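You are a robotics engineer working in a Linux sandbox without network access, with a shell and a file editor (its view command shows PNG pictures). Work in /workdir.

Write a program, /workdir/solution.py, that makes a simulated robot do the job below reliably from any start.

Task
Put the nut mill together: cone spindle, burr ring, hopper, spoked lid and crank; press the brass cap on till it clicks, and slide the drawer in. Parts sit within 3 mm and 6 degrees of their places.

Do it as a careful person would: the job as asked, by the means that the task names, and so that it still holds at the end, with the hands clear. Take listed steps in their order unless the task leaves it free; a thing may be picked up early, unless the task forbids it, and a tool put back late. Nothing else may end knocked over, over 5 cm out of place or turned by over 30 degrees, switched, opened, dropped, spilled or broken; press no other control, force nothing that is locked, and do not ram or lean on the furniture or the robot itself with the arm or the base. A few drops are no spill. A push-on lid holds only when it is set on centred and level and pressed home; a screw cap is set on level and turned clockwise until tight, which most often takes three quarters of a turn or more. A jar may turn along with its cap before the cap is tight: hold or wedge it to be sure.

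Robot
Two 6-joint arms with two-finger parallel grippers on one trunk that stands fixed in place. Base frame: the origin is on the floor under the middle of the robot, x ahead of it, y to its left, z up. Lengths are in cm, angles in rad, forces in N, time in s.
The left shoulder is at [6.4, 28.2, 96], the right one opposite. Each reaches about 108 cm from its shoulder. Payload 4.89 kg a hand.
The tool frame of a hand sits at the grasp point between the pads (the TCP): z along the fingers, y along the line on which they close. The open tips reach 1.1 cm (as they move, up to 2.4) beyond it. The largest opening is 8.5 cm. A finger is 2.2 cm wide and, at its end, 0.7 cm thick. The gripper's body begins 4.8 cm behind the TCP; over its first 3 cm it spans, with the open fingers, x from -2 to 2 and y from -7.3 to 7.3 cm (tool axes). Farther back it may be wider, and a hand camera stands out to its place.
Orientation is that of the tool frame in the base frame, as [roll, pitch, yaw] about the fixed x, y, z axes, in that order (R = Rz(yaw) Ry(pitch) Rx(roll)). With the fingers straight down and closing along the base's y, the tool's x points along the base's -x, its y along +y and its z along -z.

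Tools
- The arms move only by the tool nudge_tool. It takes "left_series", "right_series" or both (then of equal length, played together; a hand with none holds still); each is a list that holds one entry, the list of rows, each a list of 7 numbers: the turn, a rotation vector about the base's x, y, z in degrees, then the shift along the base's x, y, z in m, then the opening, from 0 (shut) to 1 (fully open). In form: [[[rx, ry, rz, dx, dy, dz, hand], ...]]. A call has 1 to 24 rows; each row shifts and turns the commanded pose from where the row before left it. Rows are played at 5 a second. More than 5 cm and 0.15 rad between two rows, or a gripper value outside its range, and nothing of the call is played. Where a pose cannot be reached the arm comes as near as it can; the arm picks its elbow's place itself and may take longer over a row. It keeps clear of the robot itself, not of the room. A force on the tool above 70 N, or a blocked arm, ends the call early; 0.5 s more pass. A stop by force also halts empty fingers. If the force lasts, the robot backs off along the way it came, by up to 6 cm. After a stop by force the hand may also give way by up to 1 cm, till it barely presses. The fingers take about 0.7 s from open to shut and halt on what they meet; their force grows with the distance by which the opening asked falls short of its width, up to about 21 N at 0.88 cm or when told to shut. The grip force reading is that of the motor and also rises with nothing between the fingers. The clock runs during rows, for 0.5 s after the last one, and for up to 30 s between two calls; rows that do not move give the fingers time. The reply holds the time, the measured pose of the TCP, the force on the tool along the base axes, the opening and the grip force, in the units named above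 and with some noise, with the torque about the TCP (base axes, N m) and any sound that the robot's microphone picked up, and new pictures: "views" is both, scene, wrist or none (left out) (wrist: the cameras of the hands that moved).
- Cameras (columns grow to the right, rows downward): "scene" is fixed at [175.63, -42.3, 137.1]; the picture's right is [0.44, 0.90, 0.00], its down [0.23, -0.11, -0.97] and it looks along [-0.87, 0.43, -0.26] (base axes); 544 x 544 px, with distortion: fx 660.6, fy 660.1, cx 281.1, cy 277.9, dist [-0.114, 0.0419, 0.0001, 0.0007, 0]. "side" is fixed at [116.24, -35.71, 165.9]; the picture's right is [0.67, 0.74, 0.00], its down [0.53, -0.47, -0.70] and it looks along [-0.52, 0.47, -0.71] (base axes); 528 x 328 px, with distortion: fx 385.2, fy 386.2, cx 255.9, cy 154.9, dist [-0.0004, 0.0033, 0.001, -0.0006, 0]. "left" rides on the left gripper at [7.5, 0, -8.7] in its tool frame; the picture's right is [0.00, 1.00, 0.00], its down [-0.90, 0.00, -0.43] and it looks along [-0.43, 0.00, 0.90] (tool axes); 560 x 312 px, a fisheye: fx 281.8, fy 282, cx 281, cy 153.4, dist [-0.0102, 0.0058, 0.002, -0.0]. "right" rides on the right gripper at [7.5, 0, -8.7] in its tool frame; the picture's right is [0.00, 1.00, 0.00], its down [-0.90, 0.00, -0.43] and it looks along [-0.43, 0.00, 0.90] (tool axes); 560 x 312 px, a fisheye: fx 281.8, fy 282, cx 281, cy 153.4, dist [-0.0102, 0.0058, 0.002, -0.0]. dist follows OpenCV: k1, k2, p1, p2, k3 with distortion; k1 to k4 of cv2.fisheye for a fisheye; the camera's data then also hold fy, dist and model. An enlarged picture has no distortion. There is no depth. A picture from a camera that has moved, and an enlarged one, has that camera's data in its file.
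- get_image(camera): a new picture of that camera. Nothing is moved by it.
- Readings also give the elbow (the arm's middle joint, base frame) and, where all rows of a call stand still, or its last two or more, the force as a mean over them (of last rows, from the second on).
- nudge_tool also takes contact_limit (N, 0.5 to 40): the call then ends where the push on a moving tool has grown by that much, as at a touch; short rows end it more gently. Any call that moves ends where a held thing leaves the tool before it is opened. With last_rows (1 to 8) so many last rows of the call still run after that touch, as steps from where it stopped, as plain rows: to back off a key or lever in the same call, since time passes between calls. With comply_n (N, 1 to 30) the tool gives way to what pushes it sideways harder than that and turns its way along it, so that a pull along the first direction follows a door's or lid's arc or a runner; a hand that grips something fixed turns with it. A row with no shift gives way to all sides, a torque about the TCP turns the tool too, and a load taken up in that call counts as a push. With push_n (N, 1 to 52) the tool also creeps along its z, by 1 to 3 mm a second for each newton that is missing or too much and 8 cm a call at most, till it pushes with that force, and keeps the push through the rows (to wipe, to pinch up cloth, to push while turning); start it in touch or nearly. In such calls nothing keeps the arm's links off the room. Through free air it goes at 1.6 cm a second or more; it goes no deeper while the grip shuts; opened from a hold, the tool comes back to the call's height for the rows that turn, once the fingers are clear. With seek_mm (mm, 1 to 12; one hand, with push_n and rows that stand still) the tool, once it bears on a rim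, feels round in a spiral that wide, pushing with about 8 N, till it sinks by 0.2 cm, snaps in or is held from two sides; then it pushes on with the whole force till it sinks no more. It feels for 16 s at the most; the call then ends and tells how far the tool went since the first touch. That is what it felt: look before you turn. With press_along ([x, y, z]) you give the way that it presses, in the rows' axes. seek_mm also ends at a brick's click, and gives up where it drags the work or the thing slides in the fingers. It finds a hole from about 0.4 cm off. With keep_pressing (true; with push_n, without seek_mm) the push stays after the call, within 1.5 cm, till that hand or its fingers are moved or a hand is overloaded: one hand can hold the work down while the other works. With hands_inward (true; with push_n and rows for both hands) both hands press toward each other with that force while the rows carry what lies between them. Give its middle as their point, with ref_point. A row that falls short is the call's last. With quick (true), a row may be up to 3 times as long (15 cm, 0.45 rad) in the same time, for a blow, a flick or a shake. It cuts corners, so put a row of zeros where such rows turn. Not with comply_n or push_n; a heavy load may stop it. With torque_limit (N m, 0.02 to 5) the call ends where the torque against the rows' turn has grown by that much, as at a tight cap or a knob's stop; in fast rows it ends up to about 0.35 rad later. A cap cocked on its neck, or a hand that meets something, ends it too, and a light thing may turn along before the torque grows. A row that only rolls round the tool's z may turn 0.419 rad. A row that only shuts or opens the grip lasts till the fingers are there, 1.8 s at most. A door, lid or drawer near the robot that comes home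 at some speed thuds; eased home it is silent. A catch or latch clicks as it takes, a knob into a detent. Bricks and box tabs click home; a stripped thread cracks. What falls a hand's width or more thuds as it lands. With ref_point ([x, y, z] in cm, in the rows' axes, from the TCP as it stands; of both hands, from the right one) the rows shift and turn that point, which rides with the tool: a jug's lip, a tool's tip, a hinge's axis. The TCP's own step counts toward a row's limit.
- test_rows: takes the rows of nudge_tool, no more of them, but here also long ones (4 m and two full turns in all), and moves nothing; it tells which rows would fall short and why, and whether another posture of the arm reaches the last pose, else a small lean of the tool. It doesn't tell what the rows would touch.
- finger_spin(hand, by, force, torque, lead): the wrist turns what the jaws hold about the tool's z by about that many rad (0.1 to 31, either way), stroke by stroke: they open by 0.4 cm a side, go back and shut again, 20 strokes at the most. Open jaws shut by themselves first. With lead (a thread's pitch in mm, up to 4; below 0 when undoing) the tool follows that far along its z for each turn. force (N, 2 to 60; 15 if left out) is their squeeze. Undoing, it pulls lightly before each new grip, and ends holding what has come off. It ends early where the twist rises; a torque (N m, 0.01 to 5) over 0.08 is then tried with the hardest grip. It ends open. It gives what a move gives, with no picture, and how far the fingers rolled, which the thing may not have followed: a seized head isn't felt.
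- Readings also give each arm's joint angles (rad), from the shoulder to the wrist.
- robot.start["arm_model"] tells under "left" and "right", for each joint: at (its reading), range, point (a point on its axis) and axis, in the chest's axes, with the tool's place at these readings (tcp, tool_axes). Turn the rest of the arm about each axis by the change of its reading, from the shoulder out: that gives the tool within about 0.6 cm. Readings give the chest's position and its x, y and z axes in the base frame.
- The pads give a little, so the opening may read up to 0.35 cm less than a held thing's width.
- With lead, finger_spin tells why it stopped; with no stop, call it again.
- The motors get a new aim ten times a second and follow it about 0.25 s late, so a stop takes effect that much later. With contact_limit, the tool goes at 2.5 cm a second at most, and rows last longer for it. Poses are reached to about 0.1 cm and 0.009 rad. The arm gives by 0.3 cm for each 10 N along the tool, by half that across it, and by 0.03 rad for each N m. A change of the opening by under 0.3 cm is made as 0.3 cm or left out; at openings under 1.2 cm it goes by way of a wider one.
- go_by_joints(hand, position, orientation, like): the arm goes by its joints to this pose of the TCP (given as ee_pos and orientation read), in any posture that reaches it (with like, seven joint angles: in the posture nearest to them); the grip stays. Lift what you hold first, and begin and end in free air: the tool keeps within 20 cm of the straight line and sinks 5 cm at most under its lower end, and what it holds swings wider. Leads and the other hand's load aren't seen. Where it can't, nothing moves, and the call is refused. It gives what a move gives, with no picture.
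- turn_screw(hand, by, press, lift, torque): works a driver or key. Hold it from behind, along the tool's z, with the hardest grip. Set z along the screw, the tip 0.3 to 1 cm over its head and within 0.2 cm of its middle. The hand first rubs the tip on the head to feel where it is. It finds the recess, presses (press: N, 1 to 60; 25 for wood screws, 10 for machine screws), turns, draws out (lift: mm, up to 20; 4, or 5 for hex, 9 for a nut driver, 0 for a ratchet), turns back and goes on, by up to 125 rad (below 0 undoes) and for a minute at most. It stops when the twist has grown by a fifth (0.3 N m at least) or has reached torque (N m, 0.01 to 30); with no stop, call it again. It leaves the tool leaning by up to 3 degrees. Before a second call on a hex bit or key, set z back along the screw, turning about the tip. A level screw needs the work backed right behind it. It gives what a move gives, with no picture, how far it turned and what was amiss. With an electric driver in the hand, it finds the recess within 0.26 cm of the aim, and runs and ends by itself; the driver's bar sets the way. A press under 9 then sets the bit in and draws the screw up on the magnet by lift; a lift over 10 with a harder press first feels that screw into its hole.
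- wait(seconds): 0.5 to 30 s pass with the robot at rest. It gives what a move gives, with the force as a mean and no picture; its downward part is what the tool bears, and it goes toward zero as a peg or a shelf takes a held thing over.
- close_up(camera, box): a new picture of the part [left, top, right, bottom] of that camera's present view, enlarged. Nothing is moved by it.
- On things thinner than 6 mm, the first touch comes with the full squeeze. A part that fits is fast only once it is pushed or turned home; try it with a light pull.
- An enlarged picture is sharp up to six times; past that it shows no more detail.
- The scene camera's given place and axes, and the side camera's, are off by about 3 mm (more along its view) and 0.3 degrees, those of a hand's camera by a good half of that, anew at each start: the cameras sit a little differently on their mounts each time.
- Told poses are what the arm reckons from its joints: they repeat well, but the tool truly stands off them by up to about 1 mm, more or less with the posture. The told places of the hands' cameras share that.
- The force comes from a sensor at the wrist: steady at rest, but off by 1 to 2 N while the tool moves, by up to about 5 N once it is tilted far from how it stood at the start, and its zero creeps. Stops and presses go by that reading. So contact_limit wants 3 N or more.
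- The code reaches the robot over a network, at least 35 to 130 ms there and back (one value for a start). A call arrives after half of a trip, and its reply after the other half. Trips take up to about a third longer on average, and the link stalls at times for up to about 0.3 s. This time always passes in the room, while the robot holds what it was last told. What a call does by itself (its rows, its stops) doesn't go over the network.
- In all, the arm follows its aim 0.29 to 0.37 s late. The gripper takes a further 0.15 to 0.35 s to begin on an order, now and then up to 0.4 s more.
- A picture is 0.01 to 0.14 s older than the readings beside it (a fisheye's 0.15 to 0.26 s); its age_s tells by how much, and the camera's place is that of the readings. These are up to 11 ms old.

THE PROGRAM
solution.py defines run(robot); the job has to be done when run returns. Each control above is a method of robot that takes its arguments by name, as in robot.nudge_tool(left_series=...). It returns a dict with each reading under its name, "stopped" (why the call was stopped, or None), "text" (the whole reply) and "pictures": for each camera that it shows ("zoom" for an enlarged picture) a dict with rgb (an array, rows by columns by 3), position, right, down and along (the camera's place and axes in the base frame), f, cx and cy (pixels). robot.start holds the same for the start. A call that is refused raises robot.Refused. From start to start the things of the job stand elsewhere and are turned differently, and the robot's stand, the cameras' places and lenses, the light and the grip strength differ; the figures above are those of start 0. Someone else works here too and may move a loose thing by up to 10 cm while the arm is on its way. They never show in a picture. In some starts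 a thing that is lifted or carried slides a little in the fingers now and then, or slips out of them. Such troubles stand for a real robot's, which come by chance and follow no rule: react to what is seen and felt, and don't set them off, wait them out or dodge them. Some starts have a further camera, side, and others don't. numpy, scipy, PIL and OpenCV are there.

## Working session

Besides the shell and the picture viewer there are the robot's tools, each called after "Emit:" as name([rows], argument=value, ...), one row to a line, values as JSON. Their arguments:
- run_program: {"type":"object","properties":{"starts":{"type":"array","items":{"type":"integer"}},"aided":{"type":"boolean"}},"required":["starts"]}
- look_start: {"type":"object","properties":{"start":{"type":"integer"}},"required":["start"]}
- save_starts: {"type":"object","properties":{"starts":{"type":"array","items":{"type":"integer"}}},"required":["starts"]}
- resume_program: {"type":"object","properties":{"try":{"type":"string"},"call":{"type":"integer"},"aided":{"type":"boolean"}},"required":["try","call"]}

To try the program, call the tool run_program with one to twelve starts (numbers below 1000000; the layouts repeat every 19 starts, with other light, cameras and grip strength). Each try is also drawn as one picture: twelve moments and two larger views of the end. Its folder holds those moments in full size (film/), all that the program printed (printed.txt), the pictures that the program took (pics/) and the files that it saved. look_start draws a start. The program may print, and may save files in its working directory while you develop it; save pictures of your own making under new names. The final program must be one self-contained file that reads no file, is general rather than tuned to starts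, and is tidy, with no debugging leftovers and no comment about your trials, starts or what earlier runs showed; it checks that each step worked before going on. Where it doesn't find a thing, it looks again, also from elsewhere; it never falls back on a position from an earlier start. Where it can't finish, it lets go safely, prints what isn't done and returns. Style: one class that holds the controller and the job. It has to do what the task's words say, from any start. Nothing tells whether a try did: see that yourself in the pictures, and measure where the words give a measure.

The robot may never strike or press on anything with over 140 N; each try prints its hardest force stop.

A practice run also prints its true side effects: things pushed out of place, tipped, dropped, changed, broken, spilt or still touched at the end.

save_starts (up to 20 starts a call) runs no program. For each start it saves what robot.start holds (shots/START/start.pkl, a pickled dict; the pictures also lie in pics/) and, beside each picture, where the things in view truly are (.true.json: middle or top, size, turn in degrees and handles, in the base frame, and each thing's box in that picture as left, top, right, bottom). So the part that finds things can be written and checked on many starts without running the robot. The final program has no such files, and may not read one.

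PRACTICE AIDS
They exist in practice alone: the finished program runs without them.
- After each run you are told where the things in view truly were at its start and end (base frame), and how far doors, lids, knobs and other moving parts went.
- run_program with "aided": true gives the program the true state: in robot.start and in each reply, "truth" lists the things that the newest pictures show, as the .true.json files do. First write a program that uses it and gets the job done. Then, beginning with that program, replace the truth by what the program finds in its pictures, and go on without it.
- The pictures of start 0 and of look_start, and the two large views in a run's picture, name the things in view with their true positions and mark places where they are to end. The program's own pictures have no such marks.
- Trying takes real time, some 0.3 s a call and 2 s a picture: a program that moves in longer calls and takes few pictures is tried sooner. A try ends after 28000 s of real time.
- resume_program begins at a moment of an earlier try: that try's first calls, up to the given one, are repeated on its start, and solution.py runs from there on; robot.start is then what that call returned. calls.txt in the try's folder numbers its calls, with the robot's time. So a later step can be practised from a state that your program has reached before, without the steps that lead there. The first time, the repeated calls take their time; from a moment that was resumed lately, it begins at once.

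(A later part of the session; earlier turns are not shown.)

```bash
cd /workdir && sed -n 1,560p src/d_job.py
```

```text
# ---------------------------------------------------------------- the job

# width: of the part between the pads. opening: on the way in and out. spots: (bearing in the
# part's frame, ahead, aside) of the grip. heights: of the pads' lowest corner. tilts: the cost of
# each tilt of the hand. frame: in which all this is given.
Grip = namedtuple("Grip", "width opening spots heights tilts frame", defaults=[np.eye(4)])
# place: in the case's frame. way: out of the seat. depth: how far out it first touches.
# clear: how far out it is free to move sideways. guide: the part it is lined up on.
Seat = namedtuple("Seat", "place yaws way depth clear guide")
Plan = namedtuple("Plan", "hand grip hold goal cost")


def tilts_near(best):
    return {tilt: ((tilt - best) / 22) ** 2 for tilt in (-25, -12, 0, 12, 25, 35, 45, 60)}


def flipped(height):
    return shift(z=height) @ turn(y=180)


ROUND, SQUARE = range(0, 360, 15), range(0, 360, 90)
CENTRED = [(about, 0, 0) for about in ROUND]
CLEAR_OF_LUGS = [(about, 0, 0) for about in ROUND if 40 < about % 180 < 140]
ON_THE_TOP_PLATE = [(about, 0, aside) for about in (90, 270) for aside in (-4.35, 4.35)]
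ON_THE_RIM = [(about, 0, aside) for about in ROUND for aside in (-4.78, 4.78)]
GRIPS = {
    "case": Grip(3.5, 5.3, ON_THE_TOP_PLATE, [7.5], tilts_near(0)),
    "spindle": Grip(1.2, 3.6, CENTRED, [8.3], tilts_near(25)),
    "ring": Grip(5.15, 7.0, CLEAR_OF_LUGS, [1.35], tilts_near(35)),
    "hopper": Grip(0.35, 2.2, ON_THE_RIM, [4.45], tilts_near(0)),
    "lid": Grip(2.6, 4.4, CENTRED, [1.3], tilts_near(25)),
    "crank": Grip(2.4, 4.0, [(a, 0, 0) for a in ROUND if 40 < a < 320], [0.6], tilts_near(25)),
    "cap": Grip(2.1, 3.8, CENTRED, [0.25], tilts_near(25)),
    "drawer": Grip(7.2, 8.5, [(180, -x, 0) for x in (2.0, 2.8, 3.6)], [1.0], tilts_near(25)),
}
ASTRIDE_KNOB = Grip(3.2, 3.2, [(0, 8.4, 0), (180, -8.4, 0)], [1.2], tilts_near(35))
ON_THE_CAP = Grip(0.0, 0.0, CENTRED, [2.2], tilts_near(0))
BEHIND = Grip(0.0, 0.0, [(a, 0, 0) for a in SQUARE], [0.3, 0.8], {t: (t / 20) ** 2 for t in range(-30, 31, 10)})

# A part that has fallen is turned upright, by way of its side if it is upside down.
STEEP = {tilt: (abs(tilt) / 65) ** 4 for tilt in (-90, -65, -55, -45, -30, 0, 30, 45, 55, 65, 90)}
LYING_SPINDLE = Grip(1.2, 2.6, CENTRED, [4.8, 6.3, 7.8], {45: 0.5, 55: 0.0, 65: 0.5, 75: 2.0})
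ANYHOW = {tilt: ((tilt - 90) / 40) ** 2 for tilt in range(45, 136, 15)}
FROM_BELOW = {
    "ring": Grip(5.15, 7.0, CLEAR_OF_LUGS, [0.3], STEEP, flipped(2.4)),
    "hopper": Grip(6.06, 7.8, CENTRED, [4.3], STEEP, flipped(5.5)),
    "cap": Grip(2.1, 3.8, CENTRED, [0.2], STEEP, flipped(1.82)),
}
ON_ITS_SIDE = {
    "spindle": [turn(y=96.8)], "hopper": [turn(y=66)], "cap": [turn(y=90)],
    "ring": [turn(y=90) @ turn(z=roll) for roll in (0, -35, 35)],
    "crank": [turn(z=90) @ turn(x=80), turn(z=-90) @ turn(x=-80)],
}
LEANING = {"spindle": [turn(y=angle) for angle in (15, 25, 35, 45, 80)]}

SEATS = {
    "spindle": Seat(shift(z=5.13), SQUARE, UP, 1.35, 4.6, "case"),
    "ring": Seat(shift(z=7.3), (0, 180), UP, 1.2, 12.2, "case"),
    "hopper": Seat(shift(z=8.5), ROUND, UP, 1.2, 11.0, "ring"),
    "lid": Seat(shift(z=13.25), ROUND, UP, 5.15, 6.3, "spindle"),
    "crank": Seat(shift(z=16.05), SQUARE, UP, 2.3, 3.4, "spindle"),
    "cap": Seat(shift(z=17.52), ROUND, UP, 0.8, 2.0, "spindle"),
    "drawer": Seat(shift(5.2, 0, 1.14), (0,), np.array([1.0, 0, 0]), 5.9, 6.4, "case"),
}
IN_THE_BLOCK = shift(z=0.5)
DRAWER_HOME = shift(0.6, 0, 0.97)
DRAWER_LANE = np.array([(x, y, z) for x in np.arange(7, 20.1, 1) for y in np.arange(-5, 5.1, 1)
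                        for z in (1, 3) if x < 18.1 or z > 2 > abs(y)])

YAWS = {"case": range(0, 180, 5), "hopper": [0], "lid": range(0, 120, 6), "drawer": range(0, 360, 4),
        "crank": range(0, 360, 4), "block": range(0, 90, 6), "ring": range(0, 180, 15), "cap": [0],
        "spindle": range(0, 90, 15)}
SURVEY_PLACES = {"left": ((1, 42), (5, 26), (-4, 10)), "right": ((-2, -28), (3, -12), (-0.5, 4))}
RISK_ALLOWED = 7.0
SURELY_THERE = 0.63
SETBACKS_ALLOWED = 12


def hold_for(grip, spot, height, tilt):
    """The tool's pose in the part's frame."""
    about, ahead, aside = spot
    tip, turned = tip_reach(grip.width), hand_turn(0, tilt)
    across = np.interp(tilt, (-60, -40, -25, 25, 40, 60), (0, 0.5, 0.5, -0.5, -0.5, 0))
    bite = apply(turned, (across, 0, tip - np.interp(abs(tilt), (55, 75), (0.3, 1.0))))
    lowest = apply(turned, [(-1.1, 0, tip), (1.1, 0, tip)])[:, 2].min()
    return grip.frame @ turn(z=about) @ shift(ahead - bite[0], aside, height - lowest) @ turned


def holds_on(grip, pose):
    """All holds of a grip, each drawn up a little if a fingertip would meet the counter."""
    holds = np.array([hold_for(grip, *way) for way in product(grip.spots, grip.heights, grip.tilts)])
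    tips = [(x, y * (grip.width / 2 + 0.7), tip_reach(grip.width), 0) for x in (-1.1, 1.1) for y in (-1, 1)]
    lowest = carried(pose @ holds, np.array(tips))[..., 2].min(axis=1)
    holds[:, :3, 3] += np.outer(np.clip(COUNTER + 0.12 - lowest, 0, 0.5), pose[2, :3])
    return holds


def rests(name, leaning=False):
    """The ways in which a part can lie, each with the yaws that tell apart how it is turned."""
    ways = [(turn(), YAWS[name])]
    ways += [(turn(y=180), YAWS[name])] if name in FROM_BELOW else []
    tipped = ON_ITS_SIDE.get(name, []) + (LEANING.get(name, []) if leaning else [])
    ways += [(turned, range(0, 360, 6)) for turned in tipped]
    return [(laid(SHAPES[name], turned), yaws) for turned, yaws in ways]


def overlap(body, others, gap=0.0):
    """Whether the (model, pose) body comes nearer than `gap` to one of the others."""
    return any(distance(*a, apply(b[1], b[0].edges[:, :3]), gap).min() < gap
               for other in others for a, b in ((body, other), (other, body)))


class Setback(Exception):
    """A step went wrong and has to be tried again."""


class MillAssembler:
    def __init__(self, robot):
        self.robot = robot
        self.readings = dict(robot.start)
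        self.heard = ""
        self.hand = "right"
        self.aim = self.tool()
        self.opening = FULL_OPENING
        self.camera_error = {}
        self.parts = {}
        self.clutter = cKDTree(np.zeros((1, 3)))
        self.work_area = None
        self.mounted = []
        self.disturbed = set()
        self.last_seen = {}
        self.tried = {}
        self.put_at = {}
        self.drawer_shut = False
        self.held = None
        self.grip = None
        self.in_hand = np.eye(4)
        self.taken_from = np.eye(4)

    # ------------------------------------------------------------ moving

    def tool(self):
        pose = shift(*self.readings[self.hand + "_ee_pos"])
        angles = self.readings[self.hand + "_orientation"]
        pose[:3, :3] = Rotation.from_euler("xyz", angles).as_matrix()
        return pose

    def finger_gap(self):
        return self.readings[self.hand + "_opening"]

    def play(self, tools, **options):
        """Leads the working hand through the poses. Returns why it was stopped, if it was."""
        while len(tools):
            tools = [*straight(self.hand, self.aim, tools[0], 4.5, 8.0), *tools[1:]]
            batch, tools = tools[:24], tools[24:]
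            rows = [[*turn_between(a, b), *(b - a)[:3, 3] / 100, self.opening / FULL_OPENING]
                    for a, b in zip([self.aim, *batch], batch)]
            series = {self.hand + "_series": [np.array(rows).tolist()]}
            reply = self.robot.nudge_tool(**series, views="none", **options)
            self.readings.update(reply)
            self.heard += str(reply.get("heard", ""))
            self.aim, stopped = batch[-1], reply["stopped"]
            self.keep_track(batch, stopped)
            if self.held and (self.finger_gap() < 0.12 or "left the tool" in str(stopped)):
                name, self.held = self.held, None
                del self.parts[name]
                self.last_seen[name] = self.tool() @ self.in_hand
                raise Setback(f"the {name} slipped out of the fingers")
            if stopped or np.linalg.norm((self.aim - batch[-1])[:3, 3]) > 3:
                return stopped or "the arm fell short"
        return None

    def keep_track(self, tools, stopped):
        """Draws the aim toward the measured pose. The arm comes to rest a little off each time,
        so one reading is only half believed."""
        now = self.tool()
        if stopped:
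            self.aim = min(tools, key=lambda tool: np.linalg.norm(tool[:3, 3] - now[:3, 3]))
        off = now[:3, 3] - self.aim[:3, 3]
        share = 0.5 if np.linalg.norm(off) < 0.4 else 1.0
        place = self.aim[:3, 3] + share * off
        self.aim = turn(*share * turn_between(self.aim, now)) @ self.aim
        self.aim[:3, 3] = place

    def move(self, goal, step=1.5):
        return self.play([*straight(self.hand, self.aim, goal, step), goal])

    def feel(self, goal, step=0.1, limit=4.0):
        """A slow move that ends at a touch."""
        return self.play(straight(self.hand, self.aim, goal, step), contact_limit=limit)

    def ease(self, goal, step=0.5):
        """A slow move on which nothing should be met."""
        if self.feel(goal, step, limit=6.0):
            raise Setback("the hand met something")

    def set_fingers(self, opening):
        self.opening = opening
        self.play([self.aim] * 4)

    def bodies(self, *without):
        return [(SHAPES[name], pose) for name, pose in self.parts.items() if name not in without]

    def clearance(self, hand, tools, balls, bodies, margin):
        """For each tool pose: the room to the arm's limits, the gap to each of the bodies and
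        lastly to the counter, and each ball's gap to the clutter."""
        room, _, arm = posture(hand, tools)
        balls = np.concatenate([carried(tools, balls), arm], axis=1)
        centres, radii = balls[..., :3], balls[..., 3]
        gaps = [distance(*body, centres, radii.ravel() + margin) for body in bodies]
        gaps = (np.array(gaps + [centres[..., 2] - COUNTER]) - radii).min(axis=2)
        return room, gaps, self.clutter.query(centres, distance_upper_bound=8)[0] - radii

    def risk(self, hand, tools, balls, bodies, margin=1.5):
        """For each tool pose, a cost for coming near things and limits; infinite past them."""
        fine, costs = posture(hand, tools)[0] >= 0, np.full(len(tools), np.inf)
        room, gaps, loose = self.clearance(hand, tools[fine], balls, bodies, margin)
        cost = (np.maximum(1 - gaps / margin, 0) ** 2).sum(axis=0)
        crowding = np.maximum(1 - loose / (margin + 0.5), 0) ** 2
        cost += 6 * crowding.max(axis=1) + 0.1 * crowding.sum(axis=1)
        cost += 2 * np.maximum(1 - room / 4, 0) ** 2
        costs[fine] = np.where(gaps.min(axis=0) < 0, np.inf, cost)
        return costs

    def room_around(self, points, names):
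        gaps = [distance(SHAPES[name], self.parts[name], points, 3) for name in names]
        return np.min(gaps + [self.clutter.query(points)[0]], axis=0)

    def hazard(self, name, points):
        """How bad a place it is for the part to come down under each of the points: on other
        things, behind the case, or outside the area that the parts show to be counter."""
        ground = points * [1, 1, 0] + (COUNTER + 0.5) * UP
        inside = np.array([cv2.pointPolygonTest(self.work_area, p[:2], True) for p in ground])
        room = self.room_around(ground, set(self.parts) - {name}) - radius_of(SHAPES[name])
        behind = ground[:, 0] - self.parts["case"][0, 3]
        return (2 * np.maximum(1 - inside / 5, 0) ** 2 + 2 * np.clip(1 - room / 4, 0, 1)
                + np.maximum(behind / 8, 0) ** 2)

    def strain(self, tools):
        """The cost of passing through each tool pose, and its gap to the nearest thing."""
        balls, fall = hand_balls(self.finger_gap()), 0.0
        if self.held:
            load = np.pad(apply(self.in_hand, SHAPES[self.held].skin), ((0, 0), (0, 1)))
            balls, load = np.vstack([balls, load]), carried(tools, load)[..., :3]
            height = np.maximum(load[..., 2].min(axis=1) - COUNTER, 0)
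            fall = height / 6 + (1 + height / 10) * self.hazard(self.held, load.mean(axis=1))
        room, gaps, loose = self.clearance(self.hand, tools, balls, self.bodies(self.held), 2.5)
        gap = np.min([*gaps[:-1], 2 * gaps[-1], loose.min(axis=1) - 0.5], axis=0)
        limits = 3 * np.maximum(1 - room / 3, 0) ** 2 + 500 * (room < 0)
        return 1 + fall + limits + 8 * np.maximum(2.5 - gap, 0) ** 3, gap

    def route(self, goal):
        """A short way to the goal that is clear of everything, and low if there is a load."""
        hand, start = self.hand, self.aim
        direct = straight(hand, start, goal)
        if self.strain(direct)[0].max() < 2:
            return direct
        ends = np.array([start[:3, 3], goal[:3, 3]])
        middle = ends.mean(axis=0)
        mill = self.parts["case"][:3, 3] if "case" in self.parts else middle
        rings = [mill + compass(*ring) for ring in ((4, 120), (11, 45), (16, 40), (22, 36))]
        places = np.vstack([ends, ends - [5, 0, 0], middle, middle + compass(10, 90), *rings,
                            (56, 25 * SIDE[hand], 0)])
        levels = [ends[:, 2].max(), *(ends[:, 2].min() + np.array([0, 4, 9, 16, 25]))]
        turns = between(hand, start, goal, (0, 0.5, 1))
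        if not self.held and np.ptp(winding(hand, turns)) > 90:
            turns[1] = hand_turn(winding(hand, turns)[1], 0)
        stops = np.array([start, goal] + [shift(*([x, y, z] - tool[:3, 3])) @ tool for tool in turns
                                          for x, y, _ in places for z in levels])
        turned = np.r_[0, 1, np.repeat((0, 0.5, 1), len(places) * len(levels))]
        steps = np.c_[stops[:, :3, 3] / 3, turned * len(straight(hand, start, goal, 999))]
        legs = cheapest_way(steps, self.strain(stops)[0],
                            lambda i, j: self.strain(straight(hand, stops[i], stops[j]))[0].sum())
        return np.concatenate([straight(hand, stops[i], stops[j]) for i, j in legs])

    def travel(self, goal):
        """Follows a route to the goal; slowly and by feel where it comes near something."""
        route = self.route(goal)
        if posture(self.hand, route)[0][2:].min(initial=0) < -1:
            raise Setback("there is no way within the arm's reach")
        near = self.strain(route)[1] < 1.2
        near[1:] |= near[:-1].copy()
        for part in np.split(np.arange(len(route)), np.flatnonzero(np.diff(near)) + 1):
            tools, caution = [*route[part], route[part[-1]]], {}
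            if near[part[0]]:
                legs = zip([self.aim, *tools], tools)
                tools = np.concatenate([straight(self.hand, *leg, 0.5, 3) for leg in legs])
                caution = {"contact_limit": 8.0}
            if self.play(tools, **caution):
                raise Setback("the arm was stopped on its way")

    def park(self):
        self.travel(shift(38, 48 * SIDE[self.hand], 124) @ hand_turn(180, 0))

    def use(self, hand):
        """Makes this the working hand, with the other one out of its way."""
        if hand != self.hand:
            self.park()
            self.hand = hand
            self.aim = self.tool()
            self.opening = min(self.finger_gap(), FULL_OPENING)

    # ------------------------------------------------------------ looking

    def picture(self, frame):
        """An enlarged view of that box of the working hand's camera."""
        self.readings.update(self.robot.close_up(camera=self.hand, box=frame))
        picture, tool = self.readings["pictures"]["zoom"], self.tool()
        camera = tool @ self.camera_error.get(self.hand, np.eye(4)) @ CAMERA
        axes = np.c_[picture["right"], picture["down"], picture["along"]]
        camera[:3, :3] = Rotation.from_matrix(axes).as_matrix()
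        if self.held:
            self.parts[self.held] = tool @ self.in_hand
        return make_view(picture, camera, carried(tool[None], hand_balls(self.finger_gap()))[0])

    def zoom(self, points):
        """An enlarged view of the points, placed by a rough model of the fisheye."""
        lens = self.robot.start["pictures"][self.hand]
        size = np.array(lens["rgb"].shape[1::-1])
        local = apply(inverse(self.tool() @ CAMERA), points)
        angle = np.arctan2(np.linalg.norm(local[:, :2], axis=1), local[:, 2])
        pixels = [lens["cx"], lens["cy"]] + lens["f"] * angle[:, None] * unit(local[:, :2])
        low, high = np.clip([pixels.min(axis=0), pixels.max(axis=0)], 0, size)
        half = np.clip(0.5 * (high - low).max() + 12, 47, size.min() / 2)
        middle = np.clip((low + high) / 2, half, size - half)
        return self.picture([int(round(v)) for v in (*(middle - half), *(middle + half))])

    def view_of(self, name):
        return self.zoom(apply(self.parts[name], SHAPES[name].edges[:, :3]))

    def calibrate(self):
        """Finds how far the camera is off its told place, from how it sees the fingers."""
        errors = []
        for opening in (2.0, 3.0, 4.2):
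            self.set_fingers(opening)
            model, tool = pads(self.finger_gap(), tip_reach(self.finger_gap())), self.tool()
            view = self.zoom(apply(tool, model.edges[:, :3]))._replace(balls=np.zeros((0, 4)))
            found = fit(model, tool, [view], (0.18, 0.18, 0.18, 0, 0, 0))
            errors.append((inverse(found.pose) @ tool)[:3, 3] * (found.support > 0.5))
        self.camera_error[self.hand] = shift(*np.median(errors, axis=0))

    def survey(self):
        """Overlapping views from above, with one hand after the other."""
        views = []
        for hand in sorted(SIDE, key=lambda hand: hand == self.hand):
            self.use(hand)
            places = SURVEY_PLACES[hand]
            for x, heading, tilt in ((52, 60, 25.5), (67, 60, 25.5), (82, 55, 25.5), (94, 30, 35)):
                places = places[::-1]
                for dx, y in places:
                    turned = hand_turn(-SIDE[hand] * heading, tilt)
                    tool = shift(x + dx, y, COUNTER + 40) @ turned @ shift(*-CAMERA[:3, 3])
                    if posture(hand, tool[None])[0][0] > 0:
                        self.travel(tool)
                        if hand not in self.camera_error:
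                            self.calibrate()
                        if self.opening < FULL_OPENING:
                            self.set_fingers(FULL_OPENING)
                        views.append(self.picture([128, 0, 434, 306]))
        return views

    def take_stock(self):
        """Finds the case, the loose parts and whatever else stands on the counter."""
        views = self.survey()
        self.last_seen.update(self.parts)

        def refined(name, pose):
            spread = 0.2, 0.2, 0, 0, 0, 3
            return fit(SHAPES[name], pose, nearest(views, pose), spread, None, self.bodies(name))

        layer = fuser([flatten(view, []) for view in views])
        case = search(layer, SHAPES["case"], np.eye(4), YAWS["case"], 1)[0]
        if self.mounted:
            before = self.parts["case"]
            case = case @ turn(z=90 * round(bearing((inverse(case) @ before)[:3, 0]) / 90))
        self.parts = {name: case @ inverse(before) @ self.parts[name] for name in self.mounted}
        self.parts["case"] = case
        self.shift_mill(refined("case", case).pose @ inverse(case))

        flat_views = [flatten(view, self.bodies()) for view in views]
        layer = fuser(flat_views)
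        for name in YAWS:
            if name not in (*self.parts, *self.disturbed, "spindle"):
                for pose in search(layer, SHAPES[name], np.eye(4), YAWS[name]):
                    found = refined(name, pose)
                    if found.support > 0.58 and not overlap((SHAPES[name], pose), self.bodies()):
                        self.parts[name] = found.pose
                        break
        if "block" in self.parts and "spindle" not in self.disturbed:
            self.parts.setdefault("spindle", self.parts["block"] @ IN_THE_BLOCK)
        if self.work_area is None:
            points = [apply(pose, model.skin)[:, :2] for model, pose in self.bodies()]
            self.work_area = cv2.convexHull(np.float32(np.vstack(points)))
        points = raised_points(flat_views, layer)
        self.map_clutter(points)
        for name in SEATS:
            if name not in self.parts:
                self.find_lost(name, views, layer)
                self.map_clutter(points)

    def map_clutter(self, points):
        """What stands up from the counter and is not a known part is taken to be solid."""
        for model, pose in self.bodies():
            points = points[solid_distance(model.bounds, apply(inverse(pose), points)) > 1.5]
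        columns = np.vstack([solid_things(points) - drop * UP for drop in range(13)])
        self.clutter = cKDTree(np.unique(columns[columns[:, 2] > COUNTER], axis=0))

    def match(self, name, pose, views, spread):
        """Fits a part that may lie in any way. Its colours count toward the support."""
        model, others = SHAPES[name], self.bodies(name)
        frame = shift(*apply(pose, middle_of(model))) @ turn(z=bearing(pose[:3, 2]))
        found = fit(model, pose, views, spread, frame, others)
        if overlap((model, found.pose), others, -0.4):
            return Fit(found.pose, 0.0)
        paint = paint_likeness(model, found.pose, views, others) or 0.0
        return Fit(found.pose, found.support * (0.6 + 0.4 * paint))

    def fallen(self, name, pose):
        """Where a part would come to rest if it sank straight down from that pose."""
        model, others = SHAPES[name], self.bodies(name)
        height = apply(pose, model.skin)[:, 2].min() - COUNTER
        way = raised(pose, *np.linspace(0, -height, int(abs(height) / 0.2) + 2))
        return next((pose for pose in way if overlap((model, pose), others, -0.1)), way[-1])

    def leads(self, name, layer):
        """Poses in which a lost part may be: on the counter, on something low, or in a seat."""
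        model, last = SHAPES[name], self.last_seen.get(name)
        leads = [pose for way in rests(name, True) for pose in search(layer, model, *way, 3, last)]
        leads += [self.fallen(name, shift(z=2.5) @ pose) for pose in leads
                  if overlap((model, pose), self.bodies(), -0.3)]
        if last is not None:
            leads.append(self.fallen(name, upright(last) if lean(last) < 25 else last))
        if name == self.next_part():
            leads.append(self.parts["case"] @ SEATS[name].place)
        if name == "spindle" and "block" in self.parts:
            leads.append(self.parts["block"] @ IN_THE_BLOCK)
        return leads

    def find_lost(self, name, views, layer):
        """Looks closely at the places where the part seems likeliest to lie."""
        model, tried, best = SHAPES[name], [], Fit(np.eye(4), 0.0)
        leads = [self.match(name, pose, nearest(views, pose), (0.2, 0.2, 0.1, 3, 3, 3))
                 for pose in self.leads(name, layer)]
        for pose, support in sorted(leads, key=by_support):
            if len(tried) == 4 or best.support > max(support + 0.05, SURELY_THERE):
                break
            place = apply(pose, middle_of(model))
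            if all(np.linalg.norm((place - other)[:2]) > 2 for other in tried):
                tried.append(place)
                best = min(best, self.examine(name, pose), key=by_support)
        if best.support < SURELY_THERE:
            raise Setback(f"the {name} is not to be seen")
        self.parts[name] = best.pose

    def examine(self, name, guess):
        """Fits the part, in all the ways it can lie, to views of that place from several sides."""
        model, others, views = SHAPES[name], self.bodies(name), []
        self.parts[name], place = guess, apply(guess, middle_of(model))
        eyes = np.vstack([place + compass(r, 30) + h * UP for r, h in ((7, 18), (12, 18), (8, 26))])
        eyes = eyes[[unhidden(place[None], eye, others)[0] for eye in eyes]]
        while len(eyes) and len(views) < 3 and self.vantage(eyes, place):
            views.append(self.zoom(place + compass(radius_of(model) + 1.5, 45)))
            eyes = eyes[np.linalg.norm((eyes - views[-1].camera[:3, 3])[:, :2], axis=1) > 9]
        del self.parts[name]
        if not views:
            return Fit(guess, 0.0)
        seeds = [shift(*place[:2], COUNTER) @ turn(z=yaw) @ rest for rest, yaws in rests(name)
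                 for yaw in yaws[::max(1, len(yaws) // 12)]]
        rough = sorted((self.match(name, seed, views, (0.6, 0.6, 0.05, 0, 0, 8)) for seed in seeds),
                       key=by_support)
        rough = [self.match(name, guess, views, (0.4, 0.4, 0.3, 3, 3, 4)), *rough[:4]]
        return min((self.match(name, pose, views, (0.1, 0.1, 0.1, 6, 4, 3)) for pose, _ in rough),
                   key=by_support)

    def vantage(self, eyes, point):
        """Takes a hand's camera to the handiest of the places, with the point in its view.
        Returns whether one of them can be reached."""
        options = []
        tools = np.array([shift(*eye) @ hand_turn(heading, tilt) @ shift(*-CAMERA[:3, 3])
                          for eye in eyes for heading in ROUND for tilt in (0, 25, 45, 60)])
        seen = unit(np.array([apply(inverse(tool @ CAMERA), point) for tool in tools]))
        off = np.hypot(seen[:, 0] / 0.5, (seen[:, 1] + 0.1) / 0.25)
        tools, off = tools[off < 1], off[off < 1]
        for hand in SIDE:
            balls = np.vstack([hand_balls(FULL_OPENING), hand_balls(self.readings[hand + "_opening"])])
            cost = self.risk(hand, tools, balls + [0, 0, 0, 0.7], self.bodies(), 2.5)
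            swing = winding(hand, tools) - winding(hand, self.aim[None])
            cost += 0.3 * off ** 2 + (np.abs(swing) / 150 if hand == self.hand else 1.5)
            options.append((cost.min(), hand, tools[cost.argmin()]))
        cost, hand, tool = min(options, key=lambda option: option[0])
        if np.isfinite(cost):
            self.use(hand)
            self.travel(tool)
            if self.opening < FULL_OPENING:
                self.set_fingers(FULL_OPENING)
        return np.isfinite(cost)

    def measure(self, name, view, spread, frame=None, slides=()):
        """Fits a part to the view, starting from where it is thought to be. A loose part that
        does not fit well there is looked for after each of the slides, and then farther off."""
        pose, model, others = self.parts[name], SHAPES[name], self.bodies(name)
        frame = shift(*pose[:3, 3]) if frame is None else frame
        found = fit(model, pose, [view], spread, frame, others)
        for slide in slides:
            if found.support < 0.9:
                slid = fit(model, slide @ pose, [view], spread, frame, others)
                found = slid if slid.support > found.support + 0.04 else found
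        if found.support < 0.7 and name not in self.mounted:
            wider = fit(model, pose, [view], 3 * np.array(spread), frame, others)
            found = wider if wider.support > max(found.support + 0.08, 0.7) else found
        if found.support < 0.55:
            self.disturbed.add(name)
            raise Setback(f"the {name} is not where it was")
        if name == "ring":  # One lug's far edge fits the other edge of the model's nearly as well.
            found = fit(model, found.pose, [view], (0.02, 0.02, 0.02, 0, 0, 18), None, others)
        return found.pose

    def shift_mill(self, motion):
        self.parts.update({part: motion @ self.parts[part] for part in ("case", *self.mounted)})

    def sight_mill(self, name, view, spread, frame=None):
        """Measures a part of the mill. The rest of it is taken to be off by as much."""
        pose = self.measure(name, view, spread, frame)
        motion = pose @ inverse(self.parts[name])
        if name != "case":
            point = (pose if frame is None else frame)[:3, 3]
            motion = shift(*apply(motion, point) - point)
        self.shift_mill(motion)
        self.parts[name] = pose

    def sight_case(self):
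        view = self.view_of("case")
        self.sight_mill("case", view, (0.25, 0.25, 0.1, 0, 0, 1.5))
        return view

    def find_front(self):
        """The case looks the same both ways round from above; its label tells the front."""
        eyes = [(x, y, z) for x in (-16, 16) for y in (-5, 0, 5) for z in (24, 28)]
        if not self.vantage(apply(self.parts["case"], eyes), apply(self.parts["case"], (0, 0, 6))):
            raise Setback("the front of the case is not to be seen")
        view = self.sight_case()
        self.parts["case"] = max((self.parts["case"] @ turn(z=yaw) for yaw in (0, 180)),
                                 key=lambda pose: paint_likeness(SHAPES["case"], pose, [view]))

    # ------------------------------------------------------------ handling

    def plan(self, name, grip, goals, way_in=lambda tool: [tool], later=0.0):
        """The hand, the hold and the goal with the least risk, both here and at the goal.
        Ways that were tried before are liked less.
        way_in: gives the poses that lead to one of the tool. later: a cost for each goal."""
        pose, others = self.parts[name], self.bodies(name)
        shut = hand_balls(grip.width + 0.4)
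        both = np.vstack([shut, hand_balls(grip.opening)])
        all_holds = holds_on(grip, pose)
        liking = np.resize(list(grip.tilts.values()), len(all_holds))

        def worst(hand, ways, balls, bodies):
            return self.risk(hand, np.concatenate(ways), balls, bodies).reshape(len(ways), -1).max(1)

        options = [(np.inf, Plan(self.hand, grip, np.eye(4), goals[0], np.inf))]
```

```bash
cd /workdir && sed -n 560,1070p src/d_job.py
```

```text
        options = [(np.inf, Plan(self.hand, grip, np.eye(4), goals[0], np.inf))]
        for hand in SIDE:
            downs = [raised(tool, 0, 2, 4.5, 7) for tool in pose @ all_holds]
            here = worst(hand, downs, both, self.bodies()) + liking
            holds, here = all_holds[np.isfinite(here)], here[np.isfinite(here)]
            if not len(holds):
                continue
            ends = np.concatenate([goal @ holds for goal in goals])
            _, first, same = np.unique(np.round(ends * 50), True, True, axis=0)
            there = worst(hand, [way_in(tool) for tool in ends[first]], shut, others)
            there += worst(hand, [way_out(tool) for tool in ends[first]], both, others)
            cost = there[same].reshape(len(goals), -1) + here + later
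            swing = winding(hand, ends).reshape(cost.shape) - winding(hand, pose @ holds)
            way = (ends.reshape(*cost.shape, 4, 4) - pose @ holds) @ [0, 0, -20, 1]
            effort = cost + np.abs(swing) / 150 + np.linalg.norm(way[..., :2], axis=2) / 40
            for heading in self.tried.get((name, hand), []):
                effort += 2 * np.exp(-((winding(hand, pose @ holds) - heading) / 40) ** 2)
            i, j = np.unravel_index(effort.argmin(), cost.shape)
            options.append((effort[i, j], Plan(hand, grip, holds[j], goals[i], cost[i, j])))
        return min(options, key=lambda option: option[0])[1]

    def reach(self, name, plan):
        """Looks closely at the part and comes down around it."""
        if np.isinf(plan.cost):
            raise Setback(f"no hand can take the {name} to its place")
        self.use(plan.hand)
        heading = winding(plan.hand, self.parts[name] @ plan.hold[None])[0]
        self.tried.setdefault((name, plan.hand), []).append(heading)
        self.set_fingers(plan.grip.opening)
        self.travel(shift(z=7) @ self.parts[name] @ plan.hold)
        self.parts[name] = self.measure(name, self.view_of(name), (0.3, 0.3, 0.05, 0, 0, 3))
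        for height in (3, 1.5, 0):
            self.ease(shift(z=height) @ self.parts[name] @ plan.hold)
        self.parts[name] = self.measure(name, self.view_of(name), (0.1, 0.1, 0.05, 0, 0, 1))
        self.ease(self.parts[name] @ plan.hold)

    def grasp(self, name, plan):
        self.reach(name, plan)
        self.grip = plan.grip
        self.set_fingers(0.0)
        if abs(self.finger_gap() - self.grip.width) > min(0.5, 0.7 * self.grip.width):
            self.set_fingers(self.grip.opening)
            raise Setback(f"the fingers missed the {name}")
        self.disturbed.add(name)
        self.held, self.taken_from = name, self.parts[name]
        self.in_hand = inverse(self.tool()) @ self.taken_from

    def pick_up(self, name, plan):
        """A part that is on the spindle is drawn off it."""
        self.grasp(name, plan)
        x, y, z = (inverse(self.parts["case"] @ SEATS[name].place) @ self.taken_from)[:3, 3]
        on_mill = np.hypot(x, y) < 6 and name != "drawer"
        self.move(shift(z=max(SEATS[name].clear - z, 3) if on_mill else 3) @ self.aim, 0.8)
        self.measure_load()

    def measure_load(self):
        """The part may have sunk or swung in the fingers."""
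        name, bite = self.held, self.tool() @ shift(z=tip_reach(self.finger_gap()) - 0.8)
        self.parts[name] = self.tool() @ self.in_hand
        slides = [shift(z=-sunk) @ bite @ turn(y=swung) @ inverse(bite)
                  for sunk, swung in ((0.7, 0), (0.2, 9), (0.2, -9), (1.5, 0))]
        pose = self.measure(name, self.view_of(name), (0.2, 0.12, 0.2, 1, 3, 1.5), bite, slides)
        self.in_hand = inverse(self.tool()) @ pose

    def let_go(self):
        name, self.held = self.held, None
        self.parts[name] = self.tool() @ self.in_hand
        self.set_fingers(self.grip.opening)
        self.withdraw()

    def withdraw(self):
        for tool in way_out(self.aim)[2:]:
            self.ease(tool)

    def insert(self, goal, out, slack=0.35):
        """Eases the load to the goal, against the direction `out`. Where it catches, it is drawn
        back, measured again and tried a little to one side. Returns whether it got there."""
        across = unit(np.cross(out, (0.1, 1, 0)))
        offsets = [radius * apply(turn(*out * angle), across)
                   for radius in (0.09, 0.18) for angle in (0, 120, 240, 60, 180, 300)]
        for offset in [0 * out, 0 * out, *offsets]:
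            tool = shift(*offset) @ goal @ inverse(self.in_hand)
            self.move(shift(*out * ((self.aim - tool)[:3, 3] @ out)) @ tool, 0.2)
            self.feel(shift(*out * -0.25) @ tool)
            if (self.tool() - tool)[:3, 3] @ out < slack:
                return True
            self.move(shift(*out * 0.4) @ self.aim, 0.2)
            self.measure_load()
        return False

    def put_down(self, goal):
        """Brings the load over the goal, and lowers it until it stands on something."""
        self.travel(shift(z=3) @ goal @ inverse(self.in_hand))
        with self.noting_setbacks():
            self.measure_load()
        if self.held:
            self.move(shift(z=2.5) @ goal @ inverse(self.in_hand), 0.5)
            self.feel(shift(z=-2) @ goal @ inverse(self.in_hand), 0.15)
            self.let_go()

    def crowding(self, name, poses):
        """For each pose of the part: 0 if it has room all round, 1 if it touches something."""
        points = np.array([apply(pose, SHAPES[name].skin) for pose in poses])
        room = self.room_around(points, set(self.parts) - {name}).min(axis=1)
        return np.maximum(1 - room / 2.5, 0)

    def times_put(self, name, places, within):
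        """How often the part was taken to near each of the places already."""
        before = np.reshape(self.put_at.get(name, []), (-1, 1, 3))
        return (np.linalg.norm((places - before)[..., :2], axis=2) < within).sum(axis=0)

    def free_spots(self, name):
        """A few free places near the part, each with a cost for how hard it is to go on from it."""
        places = self.parts["case"][:3, 3] + np.vstack([compass(r, 20) for r in (13, 17, 22, 28)])
        costs = self.hazard(name, places)
        costs += np.linalg.norm(places - self.parts[name][:3, 3], axis=1) / 40
        costs += 2 * self.times_put(name, places, 9)
        seated, spots = turn(z=bearing(self.goals(name)[0][:3, 0])), []
        for _ in range(12):
            place, cost = places[costs.argmin()], costs.min()
            costs[np.linalg.norm(places - place, axis=1) < 5.5] = np.inf
            spot = shift(*place[:2], COUNTER)
            with self.supposing({name: spot @ seated}):
                spots.append((spot, cost + np.clip(self.plan_seating(name).cost - 4, 0, 10)))
        return sorted(spots, key=lambda spot: spot[1])[:5]

    def plan_relay(self, name):
        """A plan to set a part down on a free spot: upright, or else on its side with its top
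        toward the robot, from where it can be turned upright next, or else as it lies."""
        model, pose = SHAPES[name], self.parts[name]
        seats = np.array([bearing(goal[:3, 0]) for goal in self.goals(name)])
        ways = [(turn(z=yaw), np.abs(wrap(yaw - seats)).min() / 45) for yaw in ROUND if name != "spindle"]
        if lean(pose) > 30:
            as_it_lies = turn(z=-bearing(pose[:3, 2])) @ shift(*-pose[:3, 3]) @ pose
            sides = [(side, 6) for side in ON_ITS_SIDE.get(name, [])]
            sides.append((as_it_lies, 5 if lean(pose) < 135 else 25))
            ways += [(turn(z=yaw) @ side, cost + abs(yaw - 180) / 45)
                     for yaw in range(60, 301, 30) for side, cost in sides]
        grip = GRIPS[name]._replace(tilts=STEEP)
        if lean(pose) > 135:
            grip = FROM_BELOW[name]
        elif name == "ring":
            grip = grip._replace(spots=CENTRED)
        elif name == "spindle":
            grip = LYING_SPINDLE._replace(tilts=ANYHOW)
        options = list(product(self.free_spots(name), ways))
        goals = [spot @ laid(model, turned) for (spot, _), (turned, _) in options]
        later = np.array([here + so for (_, here), (_, so) in options])
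        later += 20 * self.crowding(name, goals) ** 2
        return self.plan(name, grip, goals, later=later[:, None] - min(cost for (_, cost), _ in options))

    def plan_shove(self, name):
        """A plan to push a part with the shut fingers to where it has more room."""
        pose, plans = self.parts[name], []
        middle = apply(pose, middle_of(SHAPES[name]))
        extent = apply(pose, SHAPES[name].skin) - middle
        for way in compass(1, 15):
            x, y, _ = middle + way * ((extent @ way).min() - 1.6)
            grip = BEHIND._replace(frame=inverse(pose) @ shift(x, y, COUNTER) @ turn(z=bearing(way)))
            goal = shift(*7 * way) @ pose
            crowding = self.crowding(name, [shift(*way * far) @ pose for far in range(7)])
            cost = 20 * crowding[-1] + 60 * max(crowding.max() - max(crowding[0], 0.8), 0)
            cost += 2 * self.hazard(name, (middle + 6 * way)[None])[0]
            cost += 15 * self.times_put(name, goal[None, :3, 3], 3)[0]
            plans.append(self.plan(name, grip, [goal], later=cost,
                                   way_in=lambda tool: [shift(*-far * way) @ tool for far in (0, 2, 4)]))
        return min(plans, key=lambda plan: plan.cost)

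    def relay(self, name, plan):
        self.pick_up(name, plan)
        self.put_down(plan.goal)
        found = self.examine(name, self.parts.get(name, plan.goal))
        if found.support < SURELY_THERE:
            raise Setback(f"the {name} did not stay where it was put")
        self.parts[name] = found.pose

    def shove(self, name, plan):
        self.reach(name, plan)
        self.disturbed.add(name)
        start = self.aim
        self.feel(plan.goal @ plan.hold, 0.2, 6)
        self.move(shift(*unit((start - self.aim)[:3, 3])) @ self.aim, 0.5)
        self.withdraw()
        self.take_stock()

    # ------------------------------------------------------------ the steps

    def next_part(self):
        return next((name for name in SEATS if name not in self.mounted), None)

    @contextmanager
    def supposing(self, changed):
        """Lets the parts stand as `changed` says for a while, to plan ahead."""
        real, self.parts = self.parts, {**self.parts, **changed}
        try:
            yield
        finally:
            self.parts = real

    def foresee(self, changed, steps):
        """The highest risk of the steps if the parts stood as `changed` says. A step that is too
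        risky is moved to the front of the list, to be tried first next time."""
        case, cost = changed.get("case", self.parts["case"]), 0.0
        for name in steps:
            earlier = list(SEATS)[len(self.mounted):list(SEATS).index(name)]
            with self.supposing({**{part: case @ SEATS[part].place for part in earlier}, **changed}):
                if "crank" in earlier and "crank" not in changed:
                    del self.parts["crank"]
                cost = max(cost, self.plan_mount(name).cost)
                if name == "drawer":
                    self.parts[name] = case @ SEATS[name].place
                    cost = max(cost, self.plan_push().cost)
            if cost > RISK_ALLOWED:
                steps.sort(key=lambda step: step != name)
                break
        return cost

    def choose_stand(self):
        """A plan to drag the case a little so that every part can be brought to it, the drawer
        too. None if it stands well enough as it is."""
        case = self.parts["case"]
        loose = [name for name in self.parts if name != "case"]
        steps = [name for name in SEATS if lean(self.parts[name]) < 30][::-1]
        walls = np.vstack([square(6.4, 0.7), square(6.1, 4), square(6.1, 8)])[:, :3]
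        room = min(self.room_around(apply(case, walls), loose).min() - 0.2, 1.5)
        shifts = [(0, 0, 0)] + [*compass(2.5, 45), *compass(4.5, 45)]
        changes = sorted(((by, yaw) for by in shifts for yaw in range(-170, 180, 10)),
                         key=lambda c: np.linalg.norm(c[0]) + 0.3 * c[0][0] + abs(c[1]) / 10)
        options = []
        for change in changes:
            by, yaw = change
            way = [shift(*t * np.array(by)) @ case @ turn(z=t * yaw) for t in np.linspace(1, 0, 7)]
            stays = change is changes[0]
            lane = self.room_around(apply(way[0], DRAWER_LANE), {"block"} & set(loose)).min()
            if lane < (0.7 if stays else 1.5):
                continue
            if min(self.room_around(apply(pose, walls), loose).min() for pose in way) < room:
                continue
            plan = None if stays else self.plan("case", GRIPS["case"], way[:1])
            cost = 0.0 if stays else plan.cost
            if cost <= RISK_ALLOWED:
                cost = self.foresee({"case": way[0]}, steps)
                options.append((cost, plan))
            if cost <= RISK_ALLOWED - (0 if stays else 1.5):
                break
        return min(options, key=lambda option: option[0], default=(0, None))[1]

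    def drag_case(self, plan):
        """The case lags behind the hand as it turns, so it is measured on the way."""
        self.grasp("case", plan)
        with self.noting_setbacks():
            for _ in range(3):
                goal = plan.goal @ inverse(self.in_hand)
                self.play([*straight(self.hand, self.aim, goal, 0.3, 2.0), goal])
                pose = self.measure("case", self.view_of("case"), (0.5, 0.5, 0.1, 0, 0, 8))
                self.in_hand = inverse(self.tool()) @ pose
                if np.linalg.norm(turn_between(pose, plan.goal)) < 1.5:
                    break
        self.held = "case"
        self.let_go()
        self.parts["case"] = upright(self.parts["case"])
        self.sight_case()

    def lookout(self, name, tool, back):
        """The tool's pose at the seat, drawn out and back to see past its load."""
        seat = SEATS[name]
        out = self.parts["case"][:3, :3] @ (seat.clear * seat.way + (1 - seat.way[2]) * np.r_[2, 0, 3])
        return shift(*(out - back * np.cross(UP, tool[:3, 1]) * seat.way[2])) @ tool

    def best_lookout(self, name, tool):
        guide, balls = SEATS[name].guide, hand_balls(self.finger_gap())
        marks = apply(self.parts[guide], SHAPES[guide].edges[:, :3])
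        marks = marks[marks[:, 2] > marks[:, 2].max() - 2.5]
        options = []
        for back in range(2, 11):
            stand = self.lookout(name, tool, back)
            load, fingers = (SHAPES[name], stand @ self.in_hand), carried(stand[None], balls[:-7])[0]
            eye = (stand @ CAMERA)[:3, 3]
            seen = [unhidden(marks + 0.5 * way, eye, [load], fingers) for way in np.eye(3) - 0.5]
            cost = self.risk(self.hand, stand[None], balls, self.bodies(name))[0]
            options.append((cost + 0.1 * back - 3 * np.mean(seen), back, stand))
        return min(options)[2]

    def way_in(self, name, tool):
        seat = SEATS[name]
        out = self.parts["case"][:3, :3] @ seat.way
        tools = [shift(*out * d) @ tool for d in np.linspace(0, seat.clear, 4)]
        return tools + [self.lookout(name, tool, 6)]

    def goals(self, name):
        """The poses in which the part is seated."""
        seat, base = SEATS[name], self.parts["case"].copy()
        if seat.guide == "spindle":
            top = apply(self.parts["spindle"], (0, 0, 12.8))
            base = shift(*top[:2], base[2, 3]) @ turn(z=bearing(self.parts["spindle"][:3, 0]))
        elif seat.guide == "ring":
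            base[:2, 3] = apply(self.parts["ring"], (0, 0, 2.4))[:2]
        return [base @ seat.place @ turn(z=yaw) for yaw in seat.yaws]

    def plan_seating(self, name, later=0.0):
        grip = LYING_SPINDLE if name == "spindle" and lean(self.parts[name]) > 30 else GRIPS[name]
        return self.plan(name, grip, self.goals(name), lambda tool: self.way_in(name, tool), later)

    def plan_mount(self, name):
        """The crank has to point where it leaves room for the last steps."""
        if name != "crank":
            return self.plan_seating(name)
        steps = [step for step in ("drawer", "cap") if step in self.parts]
        risks = [[self.foresee({name: goal}, steps)] for goal in self.goals(name)]
        return self.plan_seating(name, np.clip(np.array(risks) - 3, 0, 50))

    def plan_push(self):
        return self.plan("drawer", ASTRIDE_KNOB, [self.parts["case"] @ shift(x=-1.3) @ DRAWER_HOME])

    def sight_spindle(self):
        """Measures the spindle's top, which has some play and may have turned."""
        view = self.zoom(apply(self.parts["spindle"] @ shift(z=12.9), compass(1.4, 45)))
        for spread in (0.2, 0.06):
            top = self.parts["spindle"] @ shift(z=12.4)
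            self.sight_mill("spindle", view, (spread, spread, 0.03, 0.3, 0.3, 90 * spread), top)

    def line_up(self, name, goal):
        """Holds the load next to its seat and measures both. Returns the pose that seats it."""
        guide = SEATS[name].guide
        for _ in range(3):
            self.travel(self.best_lookout(name, goal @ inverse(self.in_hand)))
            self.measure_load()
            if guide == "spindle":
                self.sight_spindle()
            else:
                self.sight_case()
            if guide == "ring":
                self.sight_mill("ring", self.view_of("ring"), (0.06, 0.06, 0.02, 0, 0, 1))
            balls = hand_balls(self.finger_gap()) - [0, 0, 0, 0.3]
            others, options = self.bodies(name), []
            for pose in self.goals(name):
                way = np.array(self.way_in(name, pose @ inverse(self.in_hand))[:-1])
                swing = np.linalg.norm(turn_between(self.parts[name], pose))
                options.append((self.risk(self.hand, way, balls, others).max() + swing / 10, swing, pose))
            cost, swing, goal = min(options, key=lambda option: option[0])
            if np.isfinite(cost) and swing < 12:
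                return goal
        raise Setback(f"the {name} cannot be lined up with its seat")

    def make_ready(self, name):
        """Moves a part or turns it over if it lies so that it cannot well be mounted."""
        for _ in range(6):
            lying = lean(self.parts[name]) > 30
            cost = np.inf if lying and name != "spindle" else self.plan_seating(name).cost
            if cost <= RISK_ALLOWED or (name == "spindle" and not lying):
                return
            relay = self.plan_relay(name)
            with self.supposing({name: relay.goal}):
                if cost < max(relay.cost + 3, self.plan_seating(name).cost + 1):
                    return
            move, plan = self.relay, relay
            if np.isinf(relay.cost):
                move, plan = self.shove, self.plan_shove(name)
            self.put_at.setdefault(name, []).append(plan.goal[:3, 3])
            move(name, plan)
        raise Setback(f"the {name} cannot be got into a good grip")

    def mount(self, name):
        """Takes the part, lines it up with its seat, eases it in and lets go."""
        self.make_ready(name)
        seat, plan = SEATS[name], self.plan_mount(name)
        self.pick_up(name, plan)
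        goal = self.line_up(name, plan.goal)
        out = self.parts["case"][:3, :3] @ seat.way
        self.heard = ""
        try:
            for height in (seat.clear, seat.depth + 0.7, seat.depth + 0.4):
                self.ease(shift(*out * height) @ goal @ inverse(self.in_hand))
            if not self.insert(goal, out, 2.0 if name == "drawer" else 0.35):
                raise Setback(f"the {name} does not go in")
        except Setback:
            if self.held:
                self.feel(shift(*out * seat.clear) @ goal @ inverse(self.in_hand), 0.5, 10)
            raise
        if name == "cap":
            self.press()
            with self.noting_setbacks():
                self.centre_top()
        self.let_go()

    def clicked(self):
        return "snap" in self.heard or "click" in self.heard

    def press(self):
        for force in (10, 15, 22, 30):
            if not self.clicked():
                self.play([self.aim] * 8, push_n=force, press_along=[0, 0, -1])
        self.move(shift(z=0.25) @ self.aim, 0.1)

    def centre_top(self):
        """The crank's weight leans the spindle to the end of its play, so the cap is drawn a
        little past the mill's axis, to the other side."""
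        self.measure_load()
        self.sight_case()
        wanted = self.parts["case"][:2, 3] - 0.28 * self.parts["crank"][:2, 0]
        self.feel(shift(*wanted - self.parts["cap"][:2, 3]) @ self.aim, 0.05)

    def press_cap_home(self):
        """Presses on the cap's top with the shut fingers."""
        self.reach("cap", self.plan("cap", ON_THE_CAP, [self.parts["cap"]]))
        self.feel(shift(z=-1.5) @ self.aim)
        self.press()
        self.withdraw()

    def inspect(self, name, spread):
        """Measures the case and then a part on it, along the case's axes."""
        self.sight_case()
        frame = shift(*self.parts[name][:3, 3]) @ turn(z=bearing(self.parts["case"][:3, 0]))
        self.parts[name] = self.measure(name, self.view_of(name), spread, frame)

    def off_place(self, name, place):
        return inverse(self.parts["case"] @ place) @ self.parts[name]

    def seated(self, name):
        """Whether the part was last seen in its seat. The cap and the drawer have yet to go home."""
        off = self.off_place(name, SEATS[name].place)
        slack = {"cap": (0.5, 0.5, 1.0), "drawer": (5.0, 0.5, 0.5)}.get(name, (0.45, 0.45, 0.3))
        return (np.abs(off[:3, 3]) < slack).all() and lean(off) < 8

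    def install(self, name):
        """Mounts a part until it is seen to sit in its place."""
        for _ in range(3):
            if not self.seated(name):
                self.mount(name)
                if name != "drawer":
                    self.inspect(name, (0.15, 0.15, 0.12, 1.5, 1.5, 2))
                if name == "lid":
                    self.sight_spindle()
        if not self.seated(name):
            raise Setback(f"the {name} does not sit in its place")
        if name == "cap" and not self.clicked():
            self.press_cap_home()
        self.mounted.append(name)

    def shut_drawer(self):
        """Pushes on the drawer's front, with a fingertip on either side of its knob."""
        for force in (6, 10, 15):
            self.reach("drawer", self.plan_push())
            home, out = self.parts["case"] @ DRAWER_HOME, self.parts["case"][:3, 0]
            left = (self.parts["drawer"] - home)[:3, 3] @ out
            self.feel(shift(*out * -(left + 2.2)) @ self.aim, 0.12, force)
            tips = apply(self.tool(), [(x, 0, tip_reach(self.finger_gap())) for x in (-1, 1)])
            left = apply(inverse(home @ DRAWER_KNOB), tips)[:, 2].min()
            self.parts["drawer"] = shift(*out * left) @ home
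            self.move(shift(*out * 0.8) @ self.aim, 0.4)
            self.withdraw()
            self.inspect("drawer", (0.1, 0.05, 0.02, 0, 0, 0.5))
            if self.off_place("drawer", DRAWER_HOME)[0, 3] < 0.2:
                self.drawer_shut = True
                return
        raise Setback("the drawer does not shut")

    def work(self):
        """Takes stock and does the steps that are left."""
        self.take_stock()
        if not self.mounted:
            self.find_front()
            for _ in range(3):
                plan = self.choose_stand()
                if plan is None:
                    break
                self.drag_case(plan)
        for name in SEATS:
            if name not in self.mounted:
                self.install(name)
        self.shut_drawer()

    def recover(self):
        """Puts the load back where it was taken from, or draws the empty hand up."""
        if self.held:
            self.put_down(self.taken_from)
        else:
            self.feel(shift(z=5) @ self.aim, 0.5, 10)

    @contextmanager
    def noting_setbacks(self):
        try:
            yield
        except (Setback, self.robot.Refused) as setback:
            print(f"Setback: {setback}.")

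    def assemble(self):
        for _ in range(SETBACKS_ALLOWED):
            with self.noting_setbacks():
                self.work()
                break
            for _ in range(3):
                with self.noting_setbacks():
                    self.recover()
                    break
        with self.noting_setbacks():
            self.park()
        if not self.drawer_shut:
            left = [f"mounting the {name}" for name in SEATS if name not in self.mounted]
            print("Not done:", ", ".join(left + ["shutting the drawer"]))


def run(robot):
    MillAssembler(robot).assemble()
```

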